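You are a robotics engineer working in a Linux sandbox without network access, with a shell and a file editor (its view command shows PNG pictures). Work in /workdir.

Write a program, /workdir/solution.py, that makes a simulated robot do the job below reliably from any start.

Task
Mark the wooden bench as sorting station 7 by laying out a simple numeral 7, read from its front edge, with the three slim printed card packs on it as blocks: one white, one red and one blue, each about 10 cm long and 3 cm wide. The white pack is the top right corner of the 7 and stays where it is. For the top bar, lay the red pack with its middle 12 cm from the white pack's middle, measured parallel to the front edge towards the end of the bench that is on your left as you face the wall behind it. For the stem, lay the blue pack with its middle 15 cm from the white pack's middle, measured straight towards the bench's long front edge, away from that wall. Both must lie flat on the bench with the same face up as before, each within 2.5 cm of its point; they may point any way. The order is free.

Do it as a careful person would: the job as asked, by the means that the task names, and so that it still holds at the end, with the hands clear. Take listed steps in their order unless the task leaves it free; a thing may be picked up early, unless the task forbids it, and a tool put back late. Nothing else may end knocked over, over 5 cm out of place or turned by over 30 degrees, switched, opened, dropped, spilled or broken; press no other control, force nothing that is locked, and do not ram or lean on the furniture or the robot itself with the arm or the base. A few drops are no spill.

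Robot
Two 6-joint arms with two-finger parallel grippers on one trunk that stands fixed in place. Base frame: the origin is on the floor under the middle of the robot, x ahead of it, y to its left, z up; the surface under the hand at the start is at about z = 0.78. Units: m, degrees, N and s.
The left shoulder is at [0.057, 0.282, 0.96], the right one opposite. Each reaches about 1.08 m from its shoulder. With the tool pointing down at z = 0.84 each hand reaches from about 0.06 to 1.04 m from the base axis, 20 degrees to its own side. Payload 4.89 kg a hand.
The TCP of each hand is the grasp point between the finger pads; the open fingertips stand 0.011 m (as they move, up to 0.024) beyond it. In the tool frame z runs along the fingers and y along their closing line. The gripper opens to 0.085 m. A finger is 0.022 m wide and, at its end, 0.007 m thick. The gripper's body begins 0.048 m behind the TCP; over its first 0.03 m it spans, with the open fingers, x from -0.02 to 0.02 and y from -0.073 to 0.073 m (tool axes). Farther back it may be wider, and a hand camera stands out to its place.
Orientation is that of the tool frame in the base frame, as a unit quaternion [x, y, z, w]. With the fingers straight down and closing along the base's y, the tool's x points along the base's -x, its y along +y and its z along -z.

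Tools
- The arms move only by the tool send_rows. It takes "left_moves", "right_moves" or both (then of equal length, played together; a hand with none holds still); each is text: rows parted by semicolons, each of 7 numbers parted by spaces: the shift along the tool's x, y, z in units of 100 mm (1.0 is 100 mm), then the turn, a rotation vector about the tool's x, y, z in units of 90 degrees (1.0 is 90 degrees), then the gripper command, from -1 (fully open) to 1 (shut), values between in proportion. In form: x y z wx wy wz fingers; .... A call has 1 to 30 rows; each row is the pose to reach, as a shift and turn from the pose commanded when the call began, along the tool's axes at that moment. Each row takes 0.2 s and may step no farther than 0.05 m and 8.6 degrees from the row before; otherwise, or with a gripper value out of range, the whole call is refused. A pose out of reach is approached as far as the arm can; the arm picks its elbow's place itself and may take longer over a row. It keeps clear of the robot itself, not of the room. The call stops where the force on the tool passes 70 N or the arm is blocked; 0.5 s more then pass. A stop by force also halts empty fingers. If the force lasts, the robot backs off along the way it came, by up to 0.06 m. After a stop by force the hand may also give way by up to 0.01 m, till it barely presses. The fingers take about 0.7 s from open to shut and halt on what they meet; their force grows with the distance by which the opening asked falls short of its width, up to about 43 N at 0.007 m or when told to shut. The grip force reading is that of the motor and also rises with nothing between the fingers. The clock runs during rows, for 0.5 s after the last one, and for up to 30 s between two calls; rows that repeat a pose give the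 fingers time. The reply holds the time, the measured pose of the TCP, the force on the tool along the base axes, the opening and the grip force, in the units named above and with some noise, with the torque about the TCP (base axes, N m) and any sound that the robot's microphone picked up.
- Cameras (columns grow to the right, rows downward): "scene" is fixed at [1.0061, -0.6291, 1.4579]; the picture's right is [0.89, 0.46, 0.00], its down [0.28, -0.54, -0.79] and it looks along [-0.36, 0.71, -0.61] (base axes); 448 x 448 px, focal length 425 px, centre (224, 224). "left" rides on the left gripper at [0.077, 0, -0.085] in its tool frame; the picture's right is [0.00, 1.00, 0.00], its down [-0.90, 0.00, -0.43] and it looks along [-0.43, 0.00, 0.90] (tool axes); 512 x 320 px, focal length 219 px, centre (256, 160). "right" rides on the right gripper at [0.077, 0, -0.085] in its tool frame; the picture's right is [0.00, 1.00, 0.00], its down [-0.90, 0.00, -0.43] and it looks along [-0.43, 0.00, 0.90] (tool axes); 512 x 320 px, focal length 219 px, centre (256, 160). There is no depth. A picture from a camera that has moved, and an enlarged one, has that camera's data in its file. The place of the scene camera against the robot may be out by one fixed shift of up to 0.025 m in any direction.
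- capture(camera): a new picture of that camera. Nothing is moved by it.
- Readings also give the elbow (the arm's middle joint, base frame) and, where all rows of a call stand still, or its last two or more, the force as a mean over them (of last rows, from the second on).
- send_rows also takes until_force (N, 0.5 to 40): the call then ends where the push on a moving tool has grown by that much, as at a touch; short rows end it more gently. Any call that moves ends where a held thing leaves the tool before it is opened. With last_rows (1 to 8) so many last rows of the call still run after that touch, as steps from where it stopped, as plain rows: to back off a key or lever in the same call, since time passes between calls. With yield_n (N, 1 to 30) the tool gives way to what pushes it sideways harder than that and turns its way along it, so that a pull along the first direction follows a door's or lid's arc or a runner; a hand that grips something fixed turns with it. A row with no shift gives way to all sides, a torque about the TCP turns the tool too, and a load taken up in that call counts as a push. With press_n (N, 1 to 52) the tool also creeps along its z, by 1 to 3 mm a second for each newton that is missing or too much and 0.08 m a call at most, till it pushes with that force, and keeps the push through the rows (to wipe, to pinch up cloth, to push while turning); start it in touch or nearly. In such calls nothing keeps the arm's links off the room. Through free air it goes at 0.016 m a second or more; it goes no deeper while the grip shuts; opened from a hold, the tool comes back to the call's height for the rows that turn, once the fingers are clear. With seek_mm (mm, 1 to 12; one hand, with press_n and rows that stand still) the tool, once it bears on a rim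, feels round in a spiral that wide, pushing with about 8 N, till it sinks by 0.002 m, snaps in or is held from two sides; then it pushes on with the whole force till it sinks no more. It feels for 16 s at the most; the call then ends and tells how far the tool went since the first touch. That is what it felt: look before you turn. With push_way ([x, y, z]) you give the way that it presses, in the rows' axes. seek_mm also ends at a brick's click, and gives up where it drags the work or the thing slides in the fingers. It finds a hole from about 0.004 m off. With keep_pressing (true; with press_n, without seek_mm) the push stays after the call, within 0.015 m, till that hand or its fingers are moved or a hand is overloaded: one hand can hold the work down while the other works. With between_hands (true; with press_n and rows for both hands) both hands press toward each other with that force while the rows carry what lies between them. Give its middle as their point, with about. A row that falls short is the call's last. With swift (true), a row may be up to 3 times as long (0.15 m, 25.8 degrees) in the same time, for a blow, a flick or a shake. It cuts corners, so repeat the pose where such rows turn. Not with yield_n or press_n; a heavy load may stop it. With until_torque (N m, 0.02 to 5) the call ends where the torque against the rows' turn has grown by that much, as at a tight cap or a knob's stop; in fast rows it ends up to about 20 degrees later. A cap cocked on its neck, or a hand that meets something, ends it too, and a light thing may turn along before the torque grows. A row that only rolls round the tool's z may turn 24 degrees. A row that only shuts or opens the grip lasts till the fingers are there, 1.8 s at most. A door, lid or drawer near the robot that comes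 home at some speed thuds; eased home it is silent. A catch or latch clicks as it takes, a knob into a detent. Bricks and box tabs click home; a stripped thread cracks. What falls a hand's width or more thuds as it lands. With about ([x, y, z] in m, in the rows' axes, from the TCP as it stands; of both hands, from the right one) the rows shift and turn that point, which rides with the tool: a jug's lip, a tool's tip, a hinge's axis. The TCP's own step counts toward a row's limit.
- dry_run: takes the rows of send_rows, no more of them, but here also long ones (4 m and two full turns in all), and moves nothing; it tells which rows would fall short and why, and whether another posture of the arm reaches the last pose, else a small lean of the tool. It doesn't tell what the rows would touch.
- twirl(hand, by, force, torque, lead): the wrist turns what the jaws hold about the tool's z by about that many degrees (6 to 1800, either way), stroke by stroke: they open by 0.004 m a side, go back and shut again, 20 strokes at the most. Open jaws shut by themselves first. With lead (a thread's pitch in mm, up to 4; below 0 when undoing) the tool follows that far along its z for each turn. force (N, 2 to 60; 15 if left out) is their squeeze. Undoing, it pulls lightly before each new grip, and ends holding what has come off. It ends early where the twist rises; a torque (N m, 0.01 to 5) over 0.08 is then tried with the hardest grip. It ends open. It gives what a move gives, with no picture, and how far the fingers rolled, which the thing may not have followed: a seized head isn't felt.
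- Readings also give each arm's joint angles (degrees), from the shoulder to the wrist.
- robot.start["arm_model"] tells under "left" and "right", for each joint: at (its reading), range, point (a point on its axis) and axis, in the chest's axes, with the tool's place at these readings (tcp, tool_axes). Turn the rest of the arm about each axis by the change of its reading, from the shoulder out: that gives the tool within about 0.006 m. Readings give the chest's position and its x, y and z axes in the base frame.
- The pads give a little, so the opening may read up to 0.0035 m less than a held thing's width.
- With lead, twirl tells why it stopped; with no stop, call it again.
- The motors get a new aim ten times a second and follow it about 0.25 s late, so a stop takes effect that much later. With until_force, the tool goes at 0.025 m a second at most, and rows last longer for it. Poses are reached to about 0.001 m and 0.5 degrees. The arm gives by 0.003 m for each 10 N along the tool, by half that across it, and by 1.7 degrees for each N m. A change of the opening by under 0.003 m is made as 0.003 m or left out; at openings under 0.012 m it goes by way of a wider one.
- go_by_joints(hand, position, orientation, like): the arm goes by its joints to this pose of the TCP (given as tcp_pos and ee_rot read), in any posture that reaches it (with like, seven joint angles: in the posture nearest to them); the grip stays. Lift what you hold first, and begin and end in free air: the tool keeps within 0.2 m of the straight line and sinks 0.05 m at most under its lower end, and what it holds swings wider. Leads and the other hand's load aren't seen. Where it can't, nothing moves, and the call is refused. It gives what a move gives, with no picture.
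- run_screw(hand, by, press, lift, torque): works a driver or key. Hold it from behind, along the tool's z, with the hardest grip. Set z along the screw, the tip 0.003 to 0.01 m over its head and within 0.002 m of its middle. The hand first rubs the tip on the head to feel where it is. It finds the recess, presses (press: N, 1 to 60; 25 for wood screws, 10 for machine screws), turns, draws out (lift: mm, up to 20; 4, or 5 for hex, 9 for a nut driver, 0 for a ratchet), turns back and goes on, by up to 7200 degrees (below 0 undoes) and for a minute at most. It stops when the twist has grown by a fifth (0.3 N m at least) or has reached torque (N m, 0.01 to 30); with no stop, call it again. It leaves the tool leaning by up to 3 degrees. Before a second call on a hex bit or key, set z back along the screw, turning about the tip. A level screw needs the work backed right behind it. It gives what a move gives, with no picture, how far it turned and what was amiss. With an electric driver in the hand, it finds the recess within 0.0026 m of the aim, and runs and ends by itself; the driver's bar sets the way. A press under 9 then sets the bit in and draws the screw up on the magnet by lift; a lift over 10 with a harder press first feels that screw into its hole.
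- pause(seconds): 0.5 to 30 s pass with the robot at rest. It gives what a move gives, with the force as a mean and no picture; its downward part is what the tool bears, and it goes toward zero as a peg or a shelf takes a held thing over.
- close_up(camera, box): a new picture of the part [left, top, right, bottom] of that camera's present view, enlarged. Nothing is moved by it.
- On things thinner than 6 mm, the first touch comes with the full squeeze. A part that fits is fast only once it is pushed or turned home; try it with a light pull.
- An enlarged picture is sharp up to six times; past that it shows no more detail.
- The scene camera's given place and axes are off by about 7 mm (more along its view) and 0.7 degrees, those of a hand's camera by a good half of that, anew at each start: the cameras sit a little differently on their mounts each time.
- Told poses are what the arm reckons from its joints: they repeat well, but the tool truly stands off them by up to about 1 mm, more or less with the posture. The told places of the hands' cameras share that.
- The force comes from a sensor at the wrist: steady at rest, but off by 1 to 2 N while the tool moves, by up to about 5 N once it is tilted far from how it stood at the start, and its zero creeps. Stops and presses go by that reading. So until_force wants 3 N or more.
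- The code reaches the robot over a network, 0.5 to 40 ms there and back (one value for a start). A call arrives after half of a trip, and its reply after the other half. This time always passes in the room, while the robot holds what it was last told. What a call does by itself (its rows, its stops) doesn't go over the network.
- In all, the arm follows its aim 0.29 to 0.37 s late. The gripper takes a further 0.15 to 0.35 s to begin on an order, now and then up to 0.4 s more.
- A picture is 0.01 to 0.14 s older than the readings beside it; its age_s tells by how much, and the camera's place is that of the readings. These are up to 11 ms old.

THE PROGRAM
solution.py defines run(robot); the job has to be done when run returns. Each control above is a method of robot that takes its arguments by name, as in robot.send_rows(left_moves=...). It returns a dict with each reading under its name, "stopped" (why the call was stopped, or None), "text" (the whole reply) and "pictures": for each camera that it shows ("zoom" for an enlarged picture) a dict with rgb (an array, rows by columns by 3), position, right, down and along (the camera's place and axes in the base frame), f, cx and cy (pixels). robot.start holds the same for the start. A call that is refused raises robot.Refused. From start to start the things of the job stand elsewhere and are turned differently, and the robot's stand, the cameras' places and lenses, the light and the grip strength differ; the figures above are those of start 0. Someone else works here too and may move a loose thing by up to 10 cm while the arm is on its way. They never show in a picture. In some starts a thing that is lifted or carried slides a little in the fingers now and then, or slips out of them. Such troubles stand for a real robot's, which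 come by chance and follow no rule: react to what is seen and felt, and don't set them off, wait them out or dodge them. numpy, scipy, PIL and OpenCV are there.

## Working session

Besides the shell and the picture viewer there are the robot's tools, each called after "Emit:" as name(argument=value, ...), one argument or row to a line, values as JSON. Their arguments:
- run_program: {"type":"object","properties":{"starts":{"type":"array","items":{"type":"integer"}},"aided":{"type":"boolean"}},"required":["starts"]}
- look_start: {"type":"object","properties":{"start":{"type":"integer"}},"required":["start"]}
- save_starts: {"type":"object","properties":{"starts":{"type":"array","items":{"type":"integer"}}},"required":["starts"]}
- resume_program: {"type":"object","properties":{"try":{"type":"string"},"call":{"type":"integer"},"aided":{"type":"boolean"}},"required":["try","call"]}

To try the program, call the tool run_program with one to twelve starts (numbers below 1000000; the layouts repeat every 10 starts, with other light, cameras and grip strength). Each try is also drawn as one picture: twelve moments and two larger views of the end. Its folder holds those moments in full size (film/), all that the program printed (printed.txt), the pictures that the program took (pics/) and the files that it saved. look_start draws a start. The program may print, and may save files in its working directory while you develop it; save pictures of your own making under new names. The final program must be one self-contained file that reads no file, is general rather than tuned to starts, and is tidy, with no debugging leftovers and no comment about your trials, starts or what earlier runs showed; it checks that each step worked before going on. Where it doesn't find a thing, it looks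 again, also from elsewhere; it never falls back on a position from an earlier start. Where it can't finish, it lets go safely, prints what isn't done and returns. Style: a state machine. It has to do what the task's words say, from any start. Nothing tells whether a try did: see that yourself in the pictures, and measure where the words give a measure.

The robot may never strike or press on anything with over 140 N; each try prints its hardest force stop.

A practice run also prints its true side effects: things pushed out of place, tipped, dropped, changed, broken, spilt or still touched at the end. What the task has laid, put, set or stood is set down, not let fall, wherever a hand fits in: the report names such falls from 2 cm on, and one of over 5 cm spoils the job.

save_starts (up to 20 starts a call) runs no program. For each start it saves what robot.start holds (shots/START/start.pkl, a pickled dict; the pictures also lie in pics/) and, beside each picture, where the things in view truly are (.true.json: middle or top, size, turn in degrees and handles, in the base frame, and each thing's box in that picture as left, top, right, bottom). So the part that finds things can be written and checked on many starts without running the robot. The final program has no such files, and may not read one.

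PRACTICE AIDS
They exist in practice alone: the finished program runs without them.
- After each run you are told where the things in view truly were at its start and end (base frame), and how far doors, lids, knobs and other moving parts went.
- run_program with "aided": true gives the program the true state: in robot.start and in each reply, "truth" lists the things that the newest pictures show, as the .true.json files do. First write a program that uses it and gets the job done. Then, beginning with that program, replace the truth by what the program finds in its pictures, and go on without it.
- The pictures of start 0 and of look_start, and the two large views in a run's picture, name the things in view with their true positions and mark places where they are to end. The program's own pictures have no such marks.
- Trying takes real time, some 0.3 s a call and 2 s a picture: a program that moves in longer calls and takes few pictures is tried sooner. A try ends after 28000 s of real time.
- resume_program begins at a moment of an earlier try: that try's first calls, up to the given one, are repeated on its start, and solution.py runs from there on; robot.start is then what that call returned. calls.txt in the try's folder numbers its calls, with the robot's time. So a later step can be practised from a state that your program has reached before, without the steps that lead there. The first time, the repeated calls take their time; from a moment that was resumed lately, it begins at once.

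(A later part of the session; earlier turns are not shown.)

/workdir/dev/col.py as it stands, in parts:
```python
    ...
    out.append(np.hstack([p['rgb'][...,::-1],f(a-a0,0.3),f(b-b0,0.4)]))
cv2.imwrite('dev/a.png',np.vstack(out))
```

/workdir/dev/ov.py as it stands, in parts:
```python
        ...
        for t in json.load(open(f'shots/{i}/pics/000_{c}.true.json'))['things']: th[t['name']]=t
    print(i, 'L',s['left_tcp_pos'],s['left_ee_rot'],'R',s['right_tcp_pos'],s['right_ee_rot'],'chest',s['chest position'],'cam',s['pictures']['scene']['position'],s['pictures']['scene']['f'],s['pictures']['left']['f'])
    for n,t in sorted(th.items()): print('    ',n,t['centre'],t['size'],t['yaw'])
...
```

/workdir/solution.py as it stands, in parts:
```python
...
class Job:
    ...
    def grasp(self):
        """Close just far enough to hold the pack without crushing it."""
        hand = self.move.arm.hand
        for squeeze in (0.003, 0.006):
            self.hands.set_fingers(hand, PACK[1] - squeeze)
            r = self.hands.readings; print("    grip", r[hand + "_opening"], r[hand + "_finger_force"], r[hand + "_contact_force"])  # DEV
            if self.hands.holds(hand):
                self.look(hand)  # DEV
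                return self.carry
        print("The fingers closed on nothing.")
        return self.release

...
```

Emit:
run_program(
  starts=[0,4,9],
)

```text
start 0: the program ran to its end; ended at 73 s after 59 calls; force stops 0; side effects: none; picture: runs/003_start0/film.png
truly, at the start (base frame, m): pack of hair pins middle [0.96, 0.337, 0.788], turned -160.0 degrees; sorting bench middle [0.965, 0.1, 0.39], turned 180.0 degrees; pack of cotton buds middle [0.661, -0.2, 0.788], turned -110.0 degrees; pack of emery boards middle [0.854, -0.09, 0.788], turned -90.0 degrees; rubber stamp middle [0.9, -0.42, 0.819], turned -90.0 degrees; block of goods-in forms middle [0.915, -0.56, 0.784], turned -90.0 degrees
truly, at the end (base frame, m): pack of hair pins middle [0.854, 0.031, 0.788], turned 165.0 degrees; sorting bench middle [0.965, 0.1, 0.39], turned 180.0 degrees; pack of cotton buds middle [0.702, -0.09, 0.788], turned -120.0 degrees; pack of emery boards middle [0.854, -0.09, 0.788], turned -90.0 degrees; rubber stamp middle [0.9, -0.42, 0.819], turned -90.0 degrees
truly, parts that move: flip lid turns from 0 (shut) to 165 (open) degrees: 0 at the start, 0 to 0 on the way, 0 at the end
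[   0.0 s] survey
    {'white': ([0.8547, -0.0895], 89.6), 'red': ([0.961, 0.3354], 19.7), 'blue': ([0.6623, -0.1982], 70.0)} (np.float64(0.5677505410976544), np.float64(-0.00208051868253199))
[   6.5 s] choose
    red left cost 0.5 shift 0.000 tilt 10 head 20 -> -15 [0.855 0.031]
[   6.5 s] approach
    seen Pack(xy=array([0.96266409, 0.33546356]), yaw=np.float64(0.340978703377368), weight=np.float64(9.784774630394317))
[  10.6 s] descend
    felt 0.780186874765697 [-0.0004343  -0.00046763 -0.00525919 -0.0018116  -0.00436004]
[  16.6 s] grasp
    grip 0.0316 11.7 [0.6, -1.0, 0.5]
[  18.3 s] carry
    leg 0.0316 11.6 [-0.3, -0.1, -0.3]
    leg 0.0316 11.5 [-0.4, -0.6, 0.1]
[  23.1 s] set_down
    down [ 4.03114998e-04 -1.84296978e-04  5.39361854e-05  2.39618221e-03
  2.75288044e-03] stopped in row 17 (left hand): the force on the tool changed by as much as was asked; the commanded pose now lies on the row's line, as far along as the tool got
[  27.0 s] release
[  28.6 s] back_out
[  30.6 s] withdraw
[  33.7 s] survey
    {'white': ([0.8542, -0.0892], 89.9), 'red': ([0.8537, 0.0317], -14.3), 'blue': ([0.6619, -0.1987], 69.8)} (np.float64(0.5677505410976544), np.float64(-0.00208051868253199))
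[  40.9 s] choose
    blue right cost 0.6 shift 0.000 tilt 0 head 70 -> 60 [ 0.704 -0.089]
[  40.9 s] approach
    seen Pack(xy=array([ 0.66170008, -0.19824888]), yaw=np.float64(1.223696186983214), weight=np.float64(11.578399505855584))
[  45.9 s] descend
    felt 0.7801553855762958 [ 0.0003961   0.00055174 -0.00548687  0.00148516  0.00097979]
[  51.8 s] grasp
    grip 0.0316 11.6 [-0.1, -0.3, 0.1]
[  54.0 s] carry
    leg 0.0316 11.6 [0.1, -0.5, 0.1]
    leg 0.0316 10.9 [-0.4, -0.8, 0.0]
[  57.2 s] set_down
    down [-0.00075794  0.0005971   0.01434461  0.0017612   0.00373244] stopped in row 9 (right hand): the held thing left the tool; the commanded pose is now the measured one
[  59.3 s] release
[  60.3 s] back_out
[  62.3 s] withdraw
[  65.7 s] survey
    {'white': ([0.8545, -0.0889], 89.6), 'red': ([0.8537, 0.0316], -14.8), 'blue': ([0.7037, -0.0883], 60.0)} (np.float64(0.5677505410976544), np.float64(-0.00208051868253199))
[  72.8 s] choose
[  72.8 s] report
Done: the red pack lies 1 mm from its point.
Done: the blue pack lies 1 mm from its point.

start 4: the program ran to its end; ended at 271 s after 195 calls; force stops 0; side effects: none; picture: runs/003_start4/film.png
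truly, at the start (base frame, m): pack of hair pins middle [0.83, 0.44, 0.788], turned -160.0 degrees; sorting bench middle [0.965, 0.05, 0.39], turned 180.0 degrees; pack of cotton buds middle [0.84, -0.5, 0.788], turned -110.0 degrees; pack of emery boards middle [1.074, 0.257, 0.788], turned -90.0 degrees; rubber stamp middle [0.9, -0.47, 0.819], turned -90.0 degrees
truly, at the end (base frame, m): pack of hair pins middle [1.079, 0.383, 0.788], turned -180.0 degrees; sorting bench middle [0.965, 0.05, 0.39], turned 180.0 degrees; pack of cotton buds middle [0.933, 0.261, 0.788], turned -75.0 degrees; pack of emery boards middle [1.074, 0.257, 0.788], turned -90.0 degrees; rubber stamp middle [0.9, -0.47, 0.819], turned -90.0 degrees
truly, parts that move: flip lid turns from 0 (shut) to 165 (open) degrees: 0 at the start, 0 to 0 on the way, 0 at the end; flip lid turns from 0 (shut) to 165 (open) degrees: 0 at the start, 0 to 0 on the way, 0 at the end; kitchen scale tare button slides from 0 (shut) to 2 (open) mm: -0 at the start, -0 to -0 on the way, -0 at the end; flip lid turns from 0 (shut) to 165 (open) degrees: 0 at the start, 0 to 0 on the way, 0 at the end; flip lid turns from 0 (shut) to 165 (open) degrees: 0 at the start, 0 to 0 on the way, 0 at the end; flip lid turns from 0 (shut) to 165 (open) degrees: 0 at the start, 0 to 0 on the way, 0 at the end; ink pad lid turns from 0 (shut) to 178 (open) degrees: 178 at the start, 178 to 178 on the way, 178 at the end; print key slides from 0 (shut) to 4 (open) mm: -0 at the start, -0 to -0 on the way, -0 at the end
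3.79355093e-03]
[ 182.0 s] grasp
    grip 0.0317 5.7 [0.0, 0.2, -0.2]
[ 183.8 s] carry
A move was stopped: stopped in row 4 (left hand): the held thing left the tool; the commanded pose is now the measured one
    leg 0.0285 0.1 [0.2, -0.2, -0.5]
The pack slipped out.
[ 185.0 s] release
[ 186.8 s] back_out
[ 188.8 s] withdraw
[ 194.3 s] survey
    {'white': ([1.0825, 0.2622], -89.4), 'red': ([1.0891, 0.3888], 0.6), 'blue': ([0.7862, -0.1043], 68.7)} (np.float64(0.5644264594134496), np.float64(0.0029235776907826643))
[ 201.7 s] choose
    blue left cost 1.8 shift 0.000 tilt 15 head -111 -> -75 [0.932 0.262]
[ 201.7 s] approach
    seen Pack(xy=array([ 0.78356438, -0.10255678]), yaw=np.float64(1.1926957086779106), weight=np.float64(16.14486755060282))
[ 207.5 s] descend
    felt 0.7791489541091478 [ 3.27838640e-04  7.40884203e-05 -5.36808154e-03  5.70534056e-04
  2.52935149e-03]
[ 213.9 s] grasp
    grip 0.0317 7.0 [0.1, 0.4, -0.2]
[ 216.2 s] carry
    leg 0.0317 7.2 [0.3, 0.0, -1.0]
A move was stopped: stopped in row 7 (left hand): the held thing left the tool; the commanded pose is now the measured one
    leg 0.0296 0.2 [-0.4, 0.3, -0.4]
The pack slipped out.
[ 219.7 s] release
[ 220.8 s] back_out
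[ 222.9 s] withdraw
[ 227.7 s] survey
    {'white': ([1.0825, 0.262], -89.7), 'red': ([1.0885, 0.3893], 1.0), 'blue': ([0.8231, -0.0222], 78.3)} (np.float64(0.5644264594134496), np.float64(0.0029235776907826643))
[ 235.2 s] choose
    blue left cost 1.2 shift 0.000 tilt 10 head -102 -> -75 [0.933 0.262]
[ 235.2 s] approach
    seen Pack(xy=array([ 0.81915654, -0.02298979]), yaw=np.float64(1.3597091982616532), weight=np.float64(17.213985611252962))
[ 240.8 s] descend
    felt 0.7793239485400302 [ 0.00026485  0.00055394 -0.00520814 -0.00111971  0.00062073]
[ 246.9 s] grasp
    grip 0.0317 6.8 [0.1, -0.3, -0.9]
[ 249.2 s] carry
    leg 0.0317 7.2 [-0.3, 0.1, -1.1]
    leg 0.0317 7.3 [-0.3, -0.4, -0.3]
[ 254.2 s] set_down
    down [ 0.00011908 -0.00047921  0.01541686 -0.00112445 -0.00431926] stopped in row 9 (left hand): the held thing left the tool; the commanded pose is now the measured one
[ 256.3 s] release
[ 257.4 s] back_out
[ 259.5 s] withdraw
[ 263.8 s] survey
    {'white': ([1.082, 0.2621], -88.8), 'red': ([1.0886, 0.3886], 0.9), 'blue': ([0.9384, 0.2637], -73.6)} (np.float64(0.5644264594134496), np.float64(0.0029235776907826643))
[ 271.2 s] choose
[ 271.2 s] report
Done: the red pack lies 10 mm from its point.
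Done: the blue pack lies 7 mm from its point.

start 9: the program ran to its end; ended at 81 s after 59 calls; force stops 0; side effects: none; picture: runs/003_start9/film.png
truly, at the start (base frame, m): pack of hair pins middle [1.084, 0.52, 0.788], turned -160.0 degrees; sorting bench middle [0.965, 0.1, 0.39], turned 180.0 degrees; pack of cotton buds middle [0.93, -0.216, 0.788], turned -110.0 degrees; pack of emery boards middle [0.917, 0.162, 0.788], turned -90.0 degrees
truly, at the end (base frame, m): pack of hair pins middle [0.918, 0.278, 0.788], turned -180.0 degrees; sorting bench middle [0.965, 0.1, 0.39], turned 180.0 degrees; pack of cotton buds middle [0.768, 0.16, 0.788], turned -120.0 degrees; pack of emery boards middle [0.917, 0.162, 0.788], turned -90.0 degrees
truly, parts that move: kitchen scale tare button slides from 0 (shut) to 2 (open) mm: -0 at the start, -0 to -0 on the way, -0 at the end; flip lid turns from 0 (shut) to 165 (open) degrees: 0 at the start, 0 to 0 on the way, 0 at the end; flip lid turns from 0 (shut) to 165 (open) degrees: 0 at the start, 0 to 0 on the way, 0 at the end; flip lid turns from 0 (shut) to 165 (open) degrees: 0 at the start, 0 to 0 on the way, 0 at the end; flip lid turns from 0 (shut) to 165 (open) degrees: 0 at the start, 0 to 0 on the way, 0 at the end
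[   0.0 s] survey
    {'white': ([0.9153, 0.1573], -89.6), 'red': ([1.0845, 0.5119], 19.8), 'blue': ([0.9272, -0.2193], 70.6)} (np.float64(0.5638722547004008), np.float64(-0.0026710393711567716))
[   7.3 s] choose
    red left cost 2.7 shift -0.010 tilt 35 head 20 -> -0 [0.916 0.277]
[   7.3 s] approach
    seen Pack(xy=array([1.08583541, 0.51581137]), yaw=np.float64(0.3407795224225928), weight=np.float64(14.272069278058035))
[  11.7 s] descend
    felt 0.7797849118465082 [ 0.00012935  0.00014353 -0.00503175 -0.00527907 -0.00053906]
[  18.2 s] grasp
    grip 0.0317 8.9 [0.4, 1.5, 2.6]
[  20.1 s] carry
    leg 0.0317 8.5 [0.3, 1.6, 1.6]
    leg 0.0317 9.0 [-0.1, 1.4, 1.0]
[  25.0 s] set_down
    down [ 0.00070696 -0.00018031 -0.00101666 -0.00250771 -0.00151437] stopped in row 18 (left hand): the force on the tool changed by as much as was asked; the commanded pose now lies on the row's line, as far along as the tool got
[  29.2 s] release
[  31.0 s] back_out
[  33.1 s] withdraw
[  36.2 s] survey
    {'white': ([0.9153, 0.1576], -89.4), 'red': ([0.9154, 0.2742], 0.6), 'blue': ([0.9274, -0.2191], 70.7)} (np.float64(0.5638722547004008), np.float64(-0.0026710393711567716))
[  43.9 s] choose
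    blue right cost 0.8 shift 0.000 tilt 10 head 71 -> 60 [0.765 0.158]
[  43.9 s] approach
    seen Pack(xy=array([ 0.93195975, -0.21791656]), yaw=np.float64(1.2389673444838158), weight=np.float64(9.984717849045381))
[  48.9 s] descend
    felt 0.7802983280081769 [-4.96906383e-05 -1.67236187e-05 -4.84410090e-03 -2.01425759e-03
  4.09764586e-03]
[  55.2 s] grasp
    grip 0.0317 6.6 [1.0, 0.0, 0.4]
[  56.3 s] carry
    leg 0.0317 6.7 [0.2, 0.8, -1.3]
    leg 0.0317 6.2 [-0.1, 0.2, -0.2]
[  62.2 s] set_down
    down [ 0.001208   -0.00067478 -0.00015752 -0.00035282  0.00400716] stopped in row 16 (right hand): the force on the tool changed by as much as was asked; the commanded pose now lies on the row's line, as far along as the tool got
[  66.0 s] release
[  67.6 s] back_out
[  69.7 s] withdraw
[  73.6 s] survey
    {'white': ([0.9145, 0.1577], -89.8), 'red': ([0.9147, 0.2737], 0.8), 'blue': ([0.7656, 0.1555], 59.7)} (np.float64(0.5638722547004008), np.float64(-0.0026710393711567716))
[  81.2 s] choose
[  81.2 s] report
Done: the red pack lies 4 mm from its point.
Done: the blue pack lies 3 mm from its point.
```

```bash
cd /workdir; grep -v -E '^\[' runs/003_start4/printed.txt | cut -c1-190 | head -70
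```

```text
    {'white': ([1.0811, 0.2617], -89.8), 'red': ([0.8304, 0.4408], 20.1), 'blue': ([0.8431, -0.5025], 69.4)} (np.float64(0.5644264594134496), np.float64(0.0029235776907826643))
    red left cost 2.2 shift -0.010 tilt 30 head 20 -> 0 [1.081 0.382]
    seen Pack(xy=array([0.8274007 , 0.43836103]), yaw=np.float64(0.3547141192957957), weight=np.float64(16.73499302365623))
    felt 0.7792735112961856 [ 5.39754504e-06 -1.25936687e-04 -5.70518683e-03  3.33594609e-03
 -1.49639428e-03]
    grip 0.0317 6.8 [-0.8, 0.4, -0.9]
A move was stopped: stopped in row 4 (left hand): the held thing left the tool; the commanded pose is now the measured one
    leg 0.0296 0.1 [-0.8, 0.6, -1.2]
The pack slipped out.
    {'white': ([1.0823, 0.262], -90.0), 'red': ([0.8307, 0.4427], 20.4), 'blue': ([0.8433, -0.5022], 69.5)} (np.float64(0.5644264594134496), np.float64(0.0029235776907826643))
    red left cost 2.3 shift 0.000 tilt 35 head 20 -> 0 [1.082 0.382]
    seen Pack(xy=array([0.8271999 , 0.43947831]), yaw=np.float64(0.35304826277394086), weight=np.float64(17.069427928885556))
    felt 0.7795955629211652 [-1.47559747e-05 -4.96048454e-04 -4.50526432e-03 -1.75735736e-03
  4.08074421e-03]
    grip 0.0317 7.4 [-1.0, 0.1, -1.1]
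    leg 0.0317 7.0 [-0.8, 0.1, -1.3]
    leg 0.0317 7.7 [-0.2, 0.4, -1.1]
    down [-6.48702124e-05 -2.69676090e-04 -1.12731594e-03  6.98413347e-04
  2.90369011e-03] stopped in row 18 (left hand): the force on the tool changed by as much as was asked; the commanded pose now lies on the row's line, as far along as the tool got
    {'white': ([1.0821, 0.2618], -89.1), 'red': ([1.0924, 0.3883], 0.5), 'blue': ([0.8431, -0.5023], 69.3)} (np.float64(0.5644264594134496), np.float64(0.0029235776907826643))
    red left cost 2.4 shift 0.000 tilt 35 head 0 -> -0 [1.082 0.382]
    seen Pack(xy=array([1.07965514, 0.38142537]), yaw=np.float64(0.003750249592802927), weight=np.float64(19.609179488069874))
    felt 0.7791972968816191 [ 0.00072267  0.00023092 -0.00522732  0.00293807  0.00481377]
    grip 0.0317 6.7 [-0.7, 0.6, -0.6]
    leg 0.0317 7.0 [-0.6, 0.4, -1.0]
    leg 0.0317 7.1 [-0.8, 0.3, -0.8]
    down [ 2.43991260e-05 -2.23399905e-05 -5.29049905e-04  1.90596529e-03
  4.80668873e-03] stopped in row 18 (left hand): the force on the tool changed by as much as was asked; the commanded pose now lies on the row's line, as far along as the tool got
    {'white': ([1.0832, 0.2628], -89.9), 'red': ([1.0893, 0.3896], 1.0), 'blue': ([0.8434, -0.5024], 69.7)} (np.float64(0.5644264594134496), np.float64(0.0029235776907826643))
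    blue right cost 12.9 shift 0.000 tilt 0 head 70 -> 60 [0.794 0.001]
    seen Pack(xy=array([ 0.84114482, -0.49546313]), yaw=np.float64(1.2241046974747747), weight=np.float64(16.657287831385222))
    felt 0.779927416052978 [ 0.00051916 -0.00028025 -0.0046973  -0.00021175 -0.00114517]
    grip 0.0317 6.8 [0.4, -0.4, -0.1]
    leg 0.0317 7.6 [-0.4, -0.6, -0.5]
A move was stopped: stopped in row 20 (right hand): the held thing left the tool; the commanded pose is now the measured one
    leg 0.0285 0.0 [-0.1, -1.1, 0.7]
The pack slipped out.
    {'white': ([1.0819, 0.2621], -89.5), 'red': ([1.0883, 0.3888], 0.6), 'blue': ([0.7564, -0.1626], 63.0)} (np.float64(0.5644264594134496), np.float64(0.0029235776907826643))
    blue left cost 2.8 shift 0.000 tilt -25 head 63 -> 90 [0.932 0.262]
    seen Pack(xy=array([ 0.75266126, -0.16175641]), yaw=np.float64(1.1034511472190025), weight=np.float64(16.095725303507542))
    felt 0.7793592048643919 [-0.00015898 -0.0002382  -0.00561193  0.00319995 -0.00178726]
    grip 0.0317 7.0 [0.5, 0.3, 0.0]
    leg 0.0317 6.9 [0.5, -0.3, -0.6]
A move was stopped: stopped in row 5 (left hand): the held thing left the tool; the commanded pose is now the measured one
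    leg 0.0288 0.0 [0.4, 0.1, 0.2]
The pack slipped out.
    {'white': ([1.0821, 0.2622], -89.9), 'red': ([1.0888, 0.3889], 0.6), 'blue': ([0.7829, -0.1047], 67.0)} (np.float64(0.5644264594134496), np.float64(0.0029235776907826643))
    blue left cost 1.8 shift 0.000 tilt 15 head -113 -> -75 [0.932 0.262]
    seen Pack(xy=array([ 0.78044741, -0.10276587]), yaw=np.float64(1.1656804203511433), weight=np.float64(15.526699994844574))
    felt 0.7792081854590321 [ 5.87182081e-04  4.69626167e-05 -5.41910095e-03 -4.73152639e-03
 -3.79355093e-03]
    grip 0.0317 5.7 [0.0, 0.2, -0.2]
A move was stopped: stopped in row 4 (left hand): the held thing left the tool; the commanded pose is now the measured one
    leg 0.0285 0.1 [0.2, -0.2, -0.5]
The pack slipped out.
    {'white': ([1.0825, 0.2622], -89.4), 'red': ([1.0891, 0.3888], 0.6), 'blue': ([0.7862, -0.1043], 68.7)} (np.float64(0.5644264594134496), np.float64(0.0029235776907826643))
    blue left cost 1.8 shift 0.000 tilt 15 head -111 -> -75 [0.932 0.262]
    seen Pack(xy=array([ 0.78356438, -0.10255678]), yaw=np.float64(1.1926957086779106), weight=np.float64(16.14486755060282))
    felt 0.7791489541091478 [ 3.27838640e-04  7.40884203e-05 -5.36808154e-03  5.70534056e-04
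  2.52935149e-03]
    grip 0.0317 7.0 [0.1, 0.4, -0.2]
    leg 0.0317 7.2 [0.3, 0.0, -1.0]
A move was stopped: stopped in row 7 (left hand): the held thing left the tool; the commanded pose is now the measured one
    leg 0.0296 0.2 [-0.4, 0.3, -0.4]
The pack slipped out.
    {'white': ([1.0825, 0.262], -89.7), 'red': ([1.0885, 0.3893], 1.0), 'blue': ([0.8231, -0.0222], 78.3)} (np.float64(0.5644264594134496), np.float64(0.0029235776907826643))
    blue left cost 1.2 shift 0.000 tilt 10 head -102 -> -75 [0.933 0.262]
    seen Pack(xy=array([ 0.81915654, -0.02298979]), yaw=np.float64(1.3597091982616532), weight=np.float64(17.213985611252962))
    felt 0.7793239485400302 [ 0.00026485  0.00055394 -0.00520814 -0.00111971  0.00062073]
    grip 0.0317 6.8 [0.1, -0.3, -0.9]
```

View /workdir/runs/003_start4/film.png

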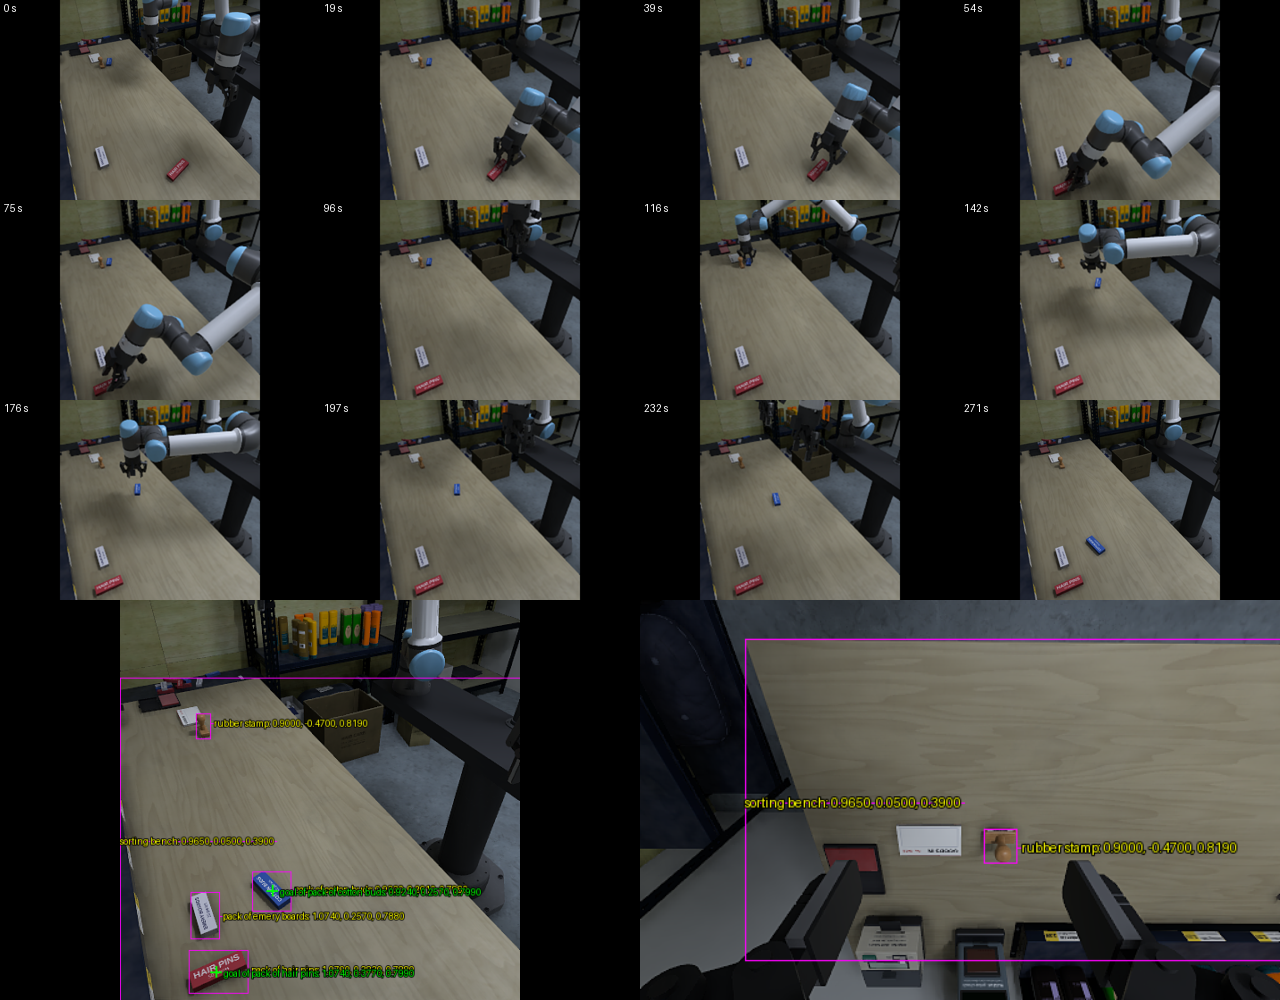

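```bash
cd /workdir; cat > dev/near.py <<'E'
import sys, glob, json, numpy as np, cv2
def load(f):
    p=json.load(open(f)); p['rgb']=cv2.imread(f[:-5]+'.png')[...,::-1].copy()
    for k in ('position','right','down','along'): p[k]=np.array(p[k])
    return p
if __name__=='__main__':
    ims=[]
    for f in sorted(glob.glob(sys.argv[1]+'/pics/*.json')):
        p=load(f)
        if p['position'][2]<1.03 and p['rgb'].shape[0]==320:
            im=p['rgb'][40:,96:416].copy(); cv2.putText(im,f.split('/')[-1][:5]+' z%.3f'%p['position'][2],(3,14),0,0.5,(255,255,0),1); ims.append(cv2.resize(im,(256,224)))
    a,b=(int(sys.argv[2]),int(sys.argv[3])) if len(sys.argv)>2 else (0,30)
    ims=ims[a:b]
    while len(ims)%6: ims.append(0*ims[0])
    cv2.imwrite('dev/a.png',np.vstack([np.hstack(ims[i:i+6]) for i in range(0,len(ims),6)])[...,::-1])
E
python3 dev/near.py runs/003_start4 0 30
```

```text
(no output)
```

View /workdir/dev/a.png

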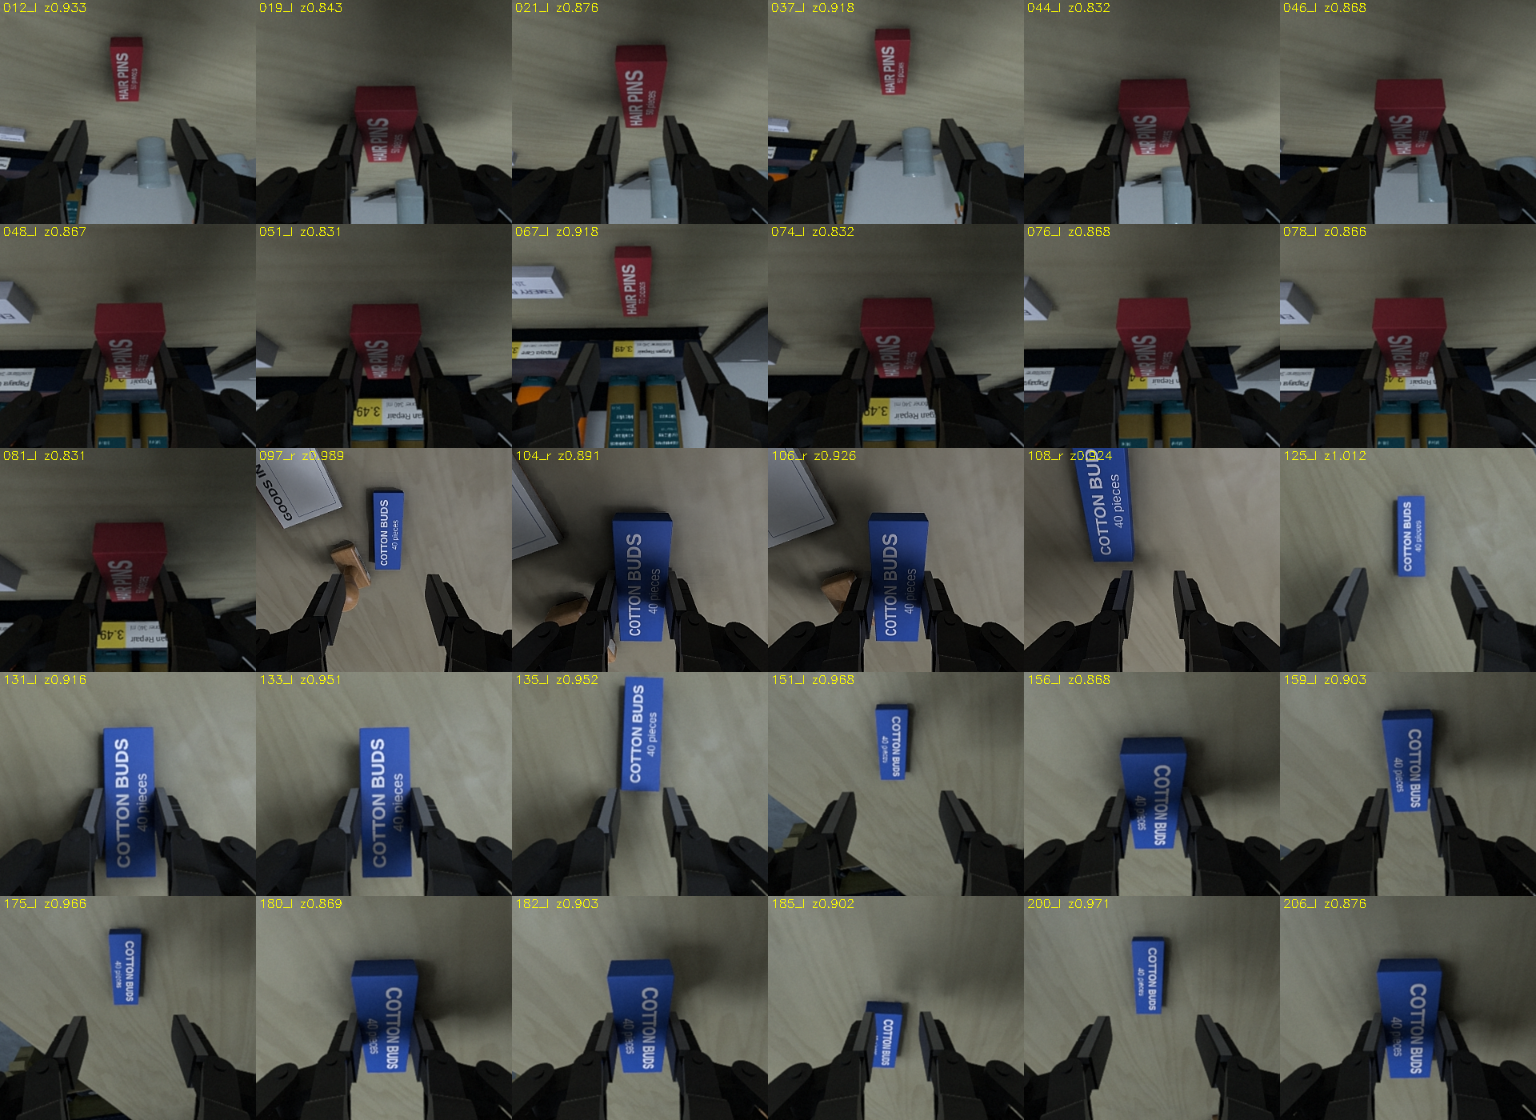

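```bash
cd /workdir; sed -i 's/for squeeze in (0.003, 0.006):/for squeeze in (0.008, 0.011):/' solution.py; grep -n squeeze solution.py
```

```text
731:        for squeeze in (0.008, 0.011):
732:            self.hands.set_fingers(hand, PACK[1] - squeeze)
```

Emit:
run_program(
  starts=[4,0],
)

```text
start 4: the program ran to its end; ended at 148 s after 108 calls; force stops 0; side effects: none; picture: runs/004_start4/film.png
truly, at the start (base frame, m): pack of hair pins middle [0.83, 0.44, 0.788], turned -160.0 degrees; sorting bench middle [0.965, 0.05, 0.39], turned 180.0 degrees; pack of cotton buds middle [0.84, -0.5, 0.788], turned -110.0 degrees; pack of emery boards middle [1.074, 0.257, 0.788], turned -90.0 degrees; rubber stamp middle [0.9, -0.47, 0.819], turned -90.0 degrees
truly, at the end (base frame, m): pack of hair pins middle [1.079, 0.383, 0.788], turned -180.0 degrees; sorting bench middle [0.965, 0.05, 0.39], turned 180.0 degrees; pack of cotton buds middle [0.925, 0.253, 0.788], turned -148.0 degrees; pack of emery boards middle [1.074, 0.257, 0.788], turned -90.0 degrees; rubber stamp middle [0.9, -0.47, 0.819], turned -90.0 degrees
truly, parts that move: flip lid turns from 0 (shut) to 165 (open) degrees: 0 at the start, 0 to 0 on the way, 0 at the end; flip lid turns from 0 (shut) to 165 (open) degrees: 0 at the start, 0 to 0 on the way, 0 at the end; kitchen scale tare button slides from 0 (shut) to 2 (open) mm: -0 at the start, -0 to -0 on the way, -0 at the end; flip lid turns from 0 (shut) to 165 (open) degrees: 0 at the start, 0 to 0 on the way, 0 at the end; flip lid turns from 0 (shut) to 165 (open) degrees: 0 at the start, 0 to 0 on the way, 0 at the end; flip lid turns from 0 (shut) to 165 (open) degrees: 0 at the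 start, 0 to 0 on the way, 0 at the end; ink pad lid turns from 0 (shut) to 178 (open) degrees: 178 at the start, 178 to 178 on the way, 178 at the end; print key slides from 0 (shut) to 4 (open) mm: -0 at the start, -0 to -0 on the way, -0 at the end
4  5.17261208e-03 -2.71031475e-03
  2.46832134e-03] stopped in row 15 (right hand): the force on the tool changed by as much as was asked; the commanded pose now lies on the row's line, as far along as the tool got
[  65.9 s] release
[  67.0 s] back_out
[  69.1 s] withdraw
[  72.7 s] survey
    {'white': ([1.0817, 0.2616], -89.9), 'red': ([1.0918, 0.3882], 0.6), 'blue': ([0.7549, -0.0026], 60.0)} (np.float64(0.5645017648510687), np.float64(0.003085816399358564))
[  80.1 s] choose
    red left cost 2.4 shift 0.000 tilt 35 head 1 -> 0 [1.081 0.382]
[  80.1 s] approach
    seen Pack(xy=array([1.07833331, 0.38179427]), yaw=np.float64(0.001024808538461581), weight=np.float64(19.906972312035382))
[  85.2 s] descend
    felt 0.7791869954412244 [ 0.00039545 -0.00024567 -0.00545914  0.00647307  0.00038123]
[  91.5 s] grasp
    grip 0.0312 20.1 [-1.2, 0.3, -0.9]
[  93.5 s] carry
    leg 0.0312 19.7 [-0.8, 0.3, -1.5]
    leg 0.0312 19.7 [-0.5, 0.3, -1.4]
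[  96.1 s] set_down
    down [-0.00061092 -0.00023857 -0.00011875  0.00130507  0.00039064] stopped in row 18 (left hand): the force on the tool changed by as much as was asked; the commanded pose now lies on the row's line, as far along as the tool got
[ 100.1 s] release
[ 101.9 s] back_out
[ 104.0 s] withdraw
[ 108.2 s] survey
    {'white': ([1.0822, 0.2621], -89.4), 'red': ([1.0887, 0.3886], 0.7), 'blue': ([0.7553, -0.0026], 60.1)} (np.float64(0.5645017648510687), np.float64(0.003085816399358564))
[ 115.6 s] choose
    blue left cost 0.9 shift 0.000 tilt 5 head 60 -> 30 [0.932 0.262]
[ 115.6 s] approach
    seen Pack(xy=array([ 0.75197667, -0.00370921]), yaw=np.float64(1.0596722241787662), weight=np.float64(18.324676187675088))
[ 121.4 s] descend
    felt 0.779592677159876 [ 2.70787651e-04  4.94469054e-04 -5.05780614e-03 -8.85908485e-05
 -3.93943937e-03]
[ 127.5 s] grasp
    grip 0.0312 22.3 [-1.1, 0.0, -0.5]
[ 129.3 s] carry
    leg 0.0312 22.2 [-1.0, 0.0, -0.8]
A move was stopped: stopped in row 14 (left hand): the held thing left the tool; the commanded pose is now the measured one
    leg 0.0216 0.0 [-1.2, 0.1, -0.8]
The pack slipped out.
[ 134.2 s] release
[ 135.2 s] back_out
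[ 137.3 s] withdraw
[ 141.0 s] survey
    {'white': ([1.0815, 0.2621], -89.9), 'red': ([1.0885, 0.3884], 0.4), 'blue': ([0.9292, 0.2572], 32.4)} (np.float64(0.5645017648510687), np.float64(0.003085816399358564))
[ 148.3 s] choose
[ 148.3 s] report
Done: the red pack lies 10 mm from its point.
Done: the blue pack lies 5 mm from its point.

start 0: the program ran to its end; ended at 106 s after 78 calls; force stops 0; side effects: none; picture: runs/004_start0/film.png
truly, at the start (base frame, m): pack of hair pins middle [0.96, 0.337, 0.788], turned -160.0 degrees; sorting bench middle [0.965, 0.1, 0.39], turned 180.0 degrees; pack of cotton buds middle [0.661, -0.2, 0.788], turned -110.0 degrees; pack of emery boards middle [0.854, -0.09, 0.788], turned -90.0 degrees; rubber stamp middle [0.9, -0.42, 0.819], turned -90.0 degrees; block of goods-in forms middle [0.915, -0.56, 0.784], turned -90.0 degrees
truly, at the end (base frame, m): pack of hair pins middle [0.854, 0.032, 0.788], turned 165.0 degrees; sorting bench middle [0.965, 0.1, 0.39], turned 180.0 degrees; pack of cotton buds middle [0.703, -0.092, 0.788], turned -120.0 degrees; pack of emery boards middle [0.854, -0.09, 0.788], turned -90.0 degrees; rubber stamp middle [0.9, -0.42, 0.819], turned -90.0 degrees
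truly, parts that move: flip lid turns from 0 (shut) to 165 (open) degrees: 0 at the start, 0 to 0 on the way, 0 at the end
313 33.1 [0.0, -0.4, -0.6]
    leg 0.0313 32.6 [-1.2, -0.1, 0.0]
[  22.5 s] set_down
    down [ 1.12930632e-05 -3.52787214e-04  3.95623596e-04 -3.74993519e-03
 -1.01061175e-03] stopped in row 18 (left hand): the force on the tool changed by as much as was asked; the commanded pose now lies on the row's line, as far along as the tool got
[  26.5 s] release
[  28.1 s] back_out
[  30.1 s] withdraw
[  33.3 s] survey
    {'white': ([0.8543, -0.0895], 89.6), 'red': ([0.8534, 0.0326], -15.0), 'blue': ([0.6618, -0.1987], 70.0)} (np.float64(0.5677245996622488), np.float64(-0.0020119337058301387))
[  41.3 s] choose
    blue right cost 0.6 shift 0.000 tilt 0 head 70 -> 60 [ 0.704 -0.089]
[  41.3 s] approach
    seen Pack(xy=array([ 0.66163215, -0.19829715]), yaw=np.float64(1.2262897567173598), weight=np.float64(11.121738971246893))
[  46.7 s] descend
    felt 0.7798355913221744 [ 8.13784750e-05 -1.18521068e-04 -5.84518736e-03 -1.72579155e-03
  2.78533858e-03]
[  53.0 s] grasp
    grip 0.0243 0.0 [-0.1, -1.2, 0.0]
    grip 0.0213 0.0 [-0.3, -0.8, -0.2]
The fingers closed on nothing.
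[  56.1 s] release
[  57.6 s] back_out
[  59.6 s] withdraw
[  63.4 s] survey
    {'white': ([0.8547, -0.0894], 90.0), 'red': ([0.8537, 0.032], -15.5), 'blue': ([0.6093, -0.2594], 70.9)} (np.float64(0.5677245996622488), np.float64(-0.0020119337058301387))
[  70.8 s] choose
    blue right cost 0.7 shift 0.000 tilt 0 head 71 -> 60 [ 0.705 -0.089]
[  70.8 s] approach
    seen Pack(xy=array([ 0.60771057, -0.25919115]), yaw=np.float64(1.2440922356298951), weight=np.float64(11.682298901312102))
[  76.0 s] descend
    felt 0.7797533870826581 [-4.15139233e-04  7.44712106e-05 -5.53559132e-03 -9.79974692e-04
  1.16181977e-03]
[  82.0 s] grasp
    grip 0.0305 26.5 [-0.4, -0.8, -0.1]
[  84.1 s] carry
    leg 0.0305 27.0 [-0.5, -0.6, -0.2]
    leg 0.0305 27.6 [-0.4, -0.8, 0.0]
[  87.9 s] set_down
    down [ 0.00031377 -0.0004022   0.00074661 -0.0017084  -0.00173381] stopped in row 17 (right hand): the force on the tool changed by as much as was asked; the commanded pose now lies on the row's line, as far along as the tool got
[  91.8 s] release
[  93.4 s] back_out
[  95.4 s] withdraw
[  98.8 s] survey
    {'white': ([0.8547, -0.0892], -89.9), 'red': ([0.8538, 0.0316], -15.6), 'blue': ([0.7044, -0.0908], 60.1)} (np.float64(0.5677245996622488), np.float64(-0.0020119337058301387))
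[ 106.1 s] choose
[ 106.1 s] report
Done: the red pack lies 1 mm from its point.
Done: the blue pack lies 2 mm from its point.
```

```bash
cd /workdir; grep -v -E '^\[' runs/004_start4/printed.txt | cut -c1-150 | head -24; python3 dev/near.py runs/004_start4 0 18
```

```text
    {'white': ([1.0816, 0.2621], -89.0), 'red': ([0.8303, 0.4408], 20.0), 'blue': ([0.8429, -0.5022], 69.6)} (np.float64(0.5645017648510687), np.float
    red left cost 2.2 shift 0.000 tilt 35 head 20 -> 0 [1.081 0.382]
    seen Pack(xy=array([0.82641555, 0.43745083]), yaw=np.float64(0.35090125139683237), weight=np.float64(18.954953328530237))
    felt 0.7794846120377742 [-0.00051687 -0.00016877 -0.00533175  0.00137717 -0.00067217]
    grip 0.0312 21.7 [-1.3, 0.2, -0.2]
    leg 0.0312 22.0 [-0.8, 0.4, -1.2]
    leg 0.0312 21.6 [-0.8, 0.9, -1.2]
    down [ 0.0001494  -0.0004777   0.00018363  0.00010193  0.00039987] stopped in row 18 (left hand): the force on the tool changed by as much as was 
    {'white': ([1.0821, 0.2623], -89.4), 'red': ([1.0915, 0.3884], 0.6), 'blue': ([0.8433, -0.5023], 69.5)} (np.float64(0.5645017648510687), np.float6
    blue right cost 12.7 shift 0.000 tilt 0 head 69 -> 60 [0.755 0.001]
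    seen Pack(xy=array([ 0.84117525, -0.49547496]), yaw=np.float64(1.226032916348758), weight=np.float64(17.504608222288518))
    felt 0.7798273879197971 [-0.0005226  -0.00038978 -0.00508461  0.00324056 -0.00114773]
    grip 0.0312 22.5 [0.6, -0.3, -0.1]
    leg 0.0312 22.5 [0.2, 0.0, -1.1]
    leg 0.0312 22.4 [-0.6, -1.2, -0.3]
    down [ 9.91397632e-05 -2.86304185e-04  5.17261208e-03 -2.71031475e-03
  2.46832134e-03] stopped in row 15 (right hand): the force on the tool changed by as much as was asked; the commanded pose now lies on the row's line
    {'white': ([1.0817, 0.2616], -89.9), 'red': ([1.0918, 0.3882], 0.6), 'blue': ([0.7549, -0.0026], 60.0)} (np.float64(0.5645017648510687), np.float6
    red left cost 2.4 shift 0.000 tilt 35 head 1 -> 0 [1.081 0.382]
    seen Pack(xy=array([1.07833331, 0.38179427]), yaw=np.float64(0.001024808538461581), weight=np.float64(19.906972312035382))
    felt 0.7791869954412244 [ 0.00039545 -0.00024567 -0.00545914  0.00647307  0.00038123]
    grip 0.0312 20.1 [-1.2, 0.3, -0.9]
    leg 0.0312 19.7 [-0.8, 0.3, -1.5]
    leg 0.0312 19.7 [-0.5, 0.3, -1.4]
```

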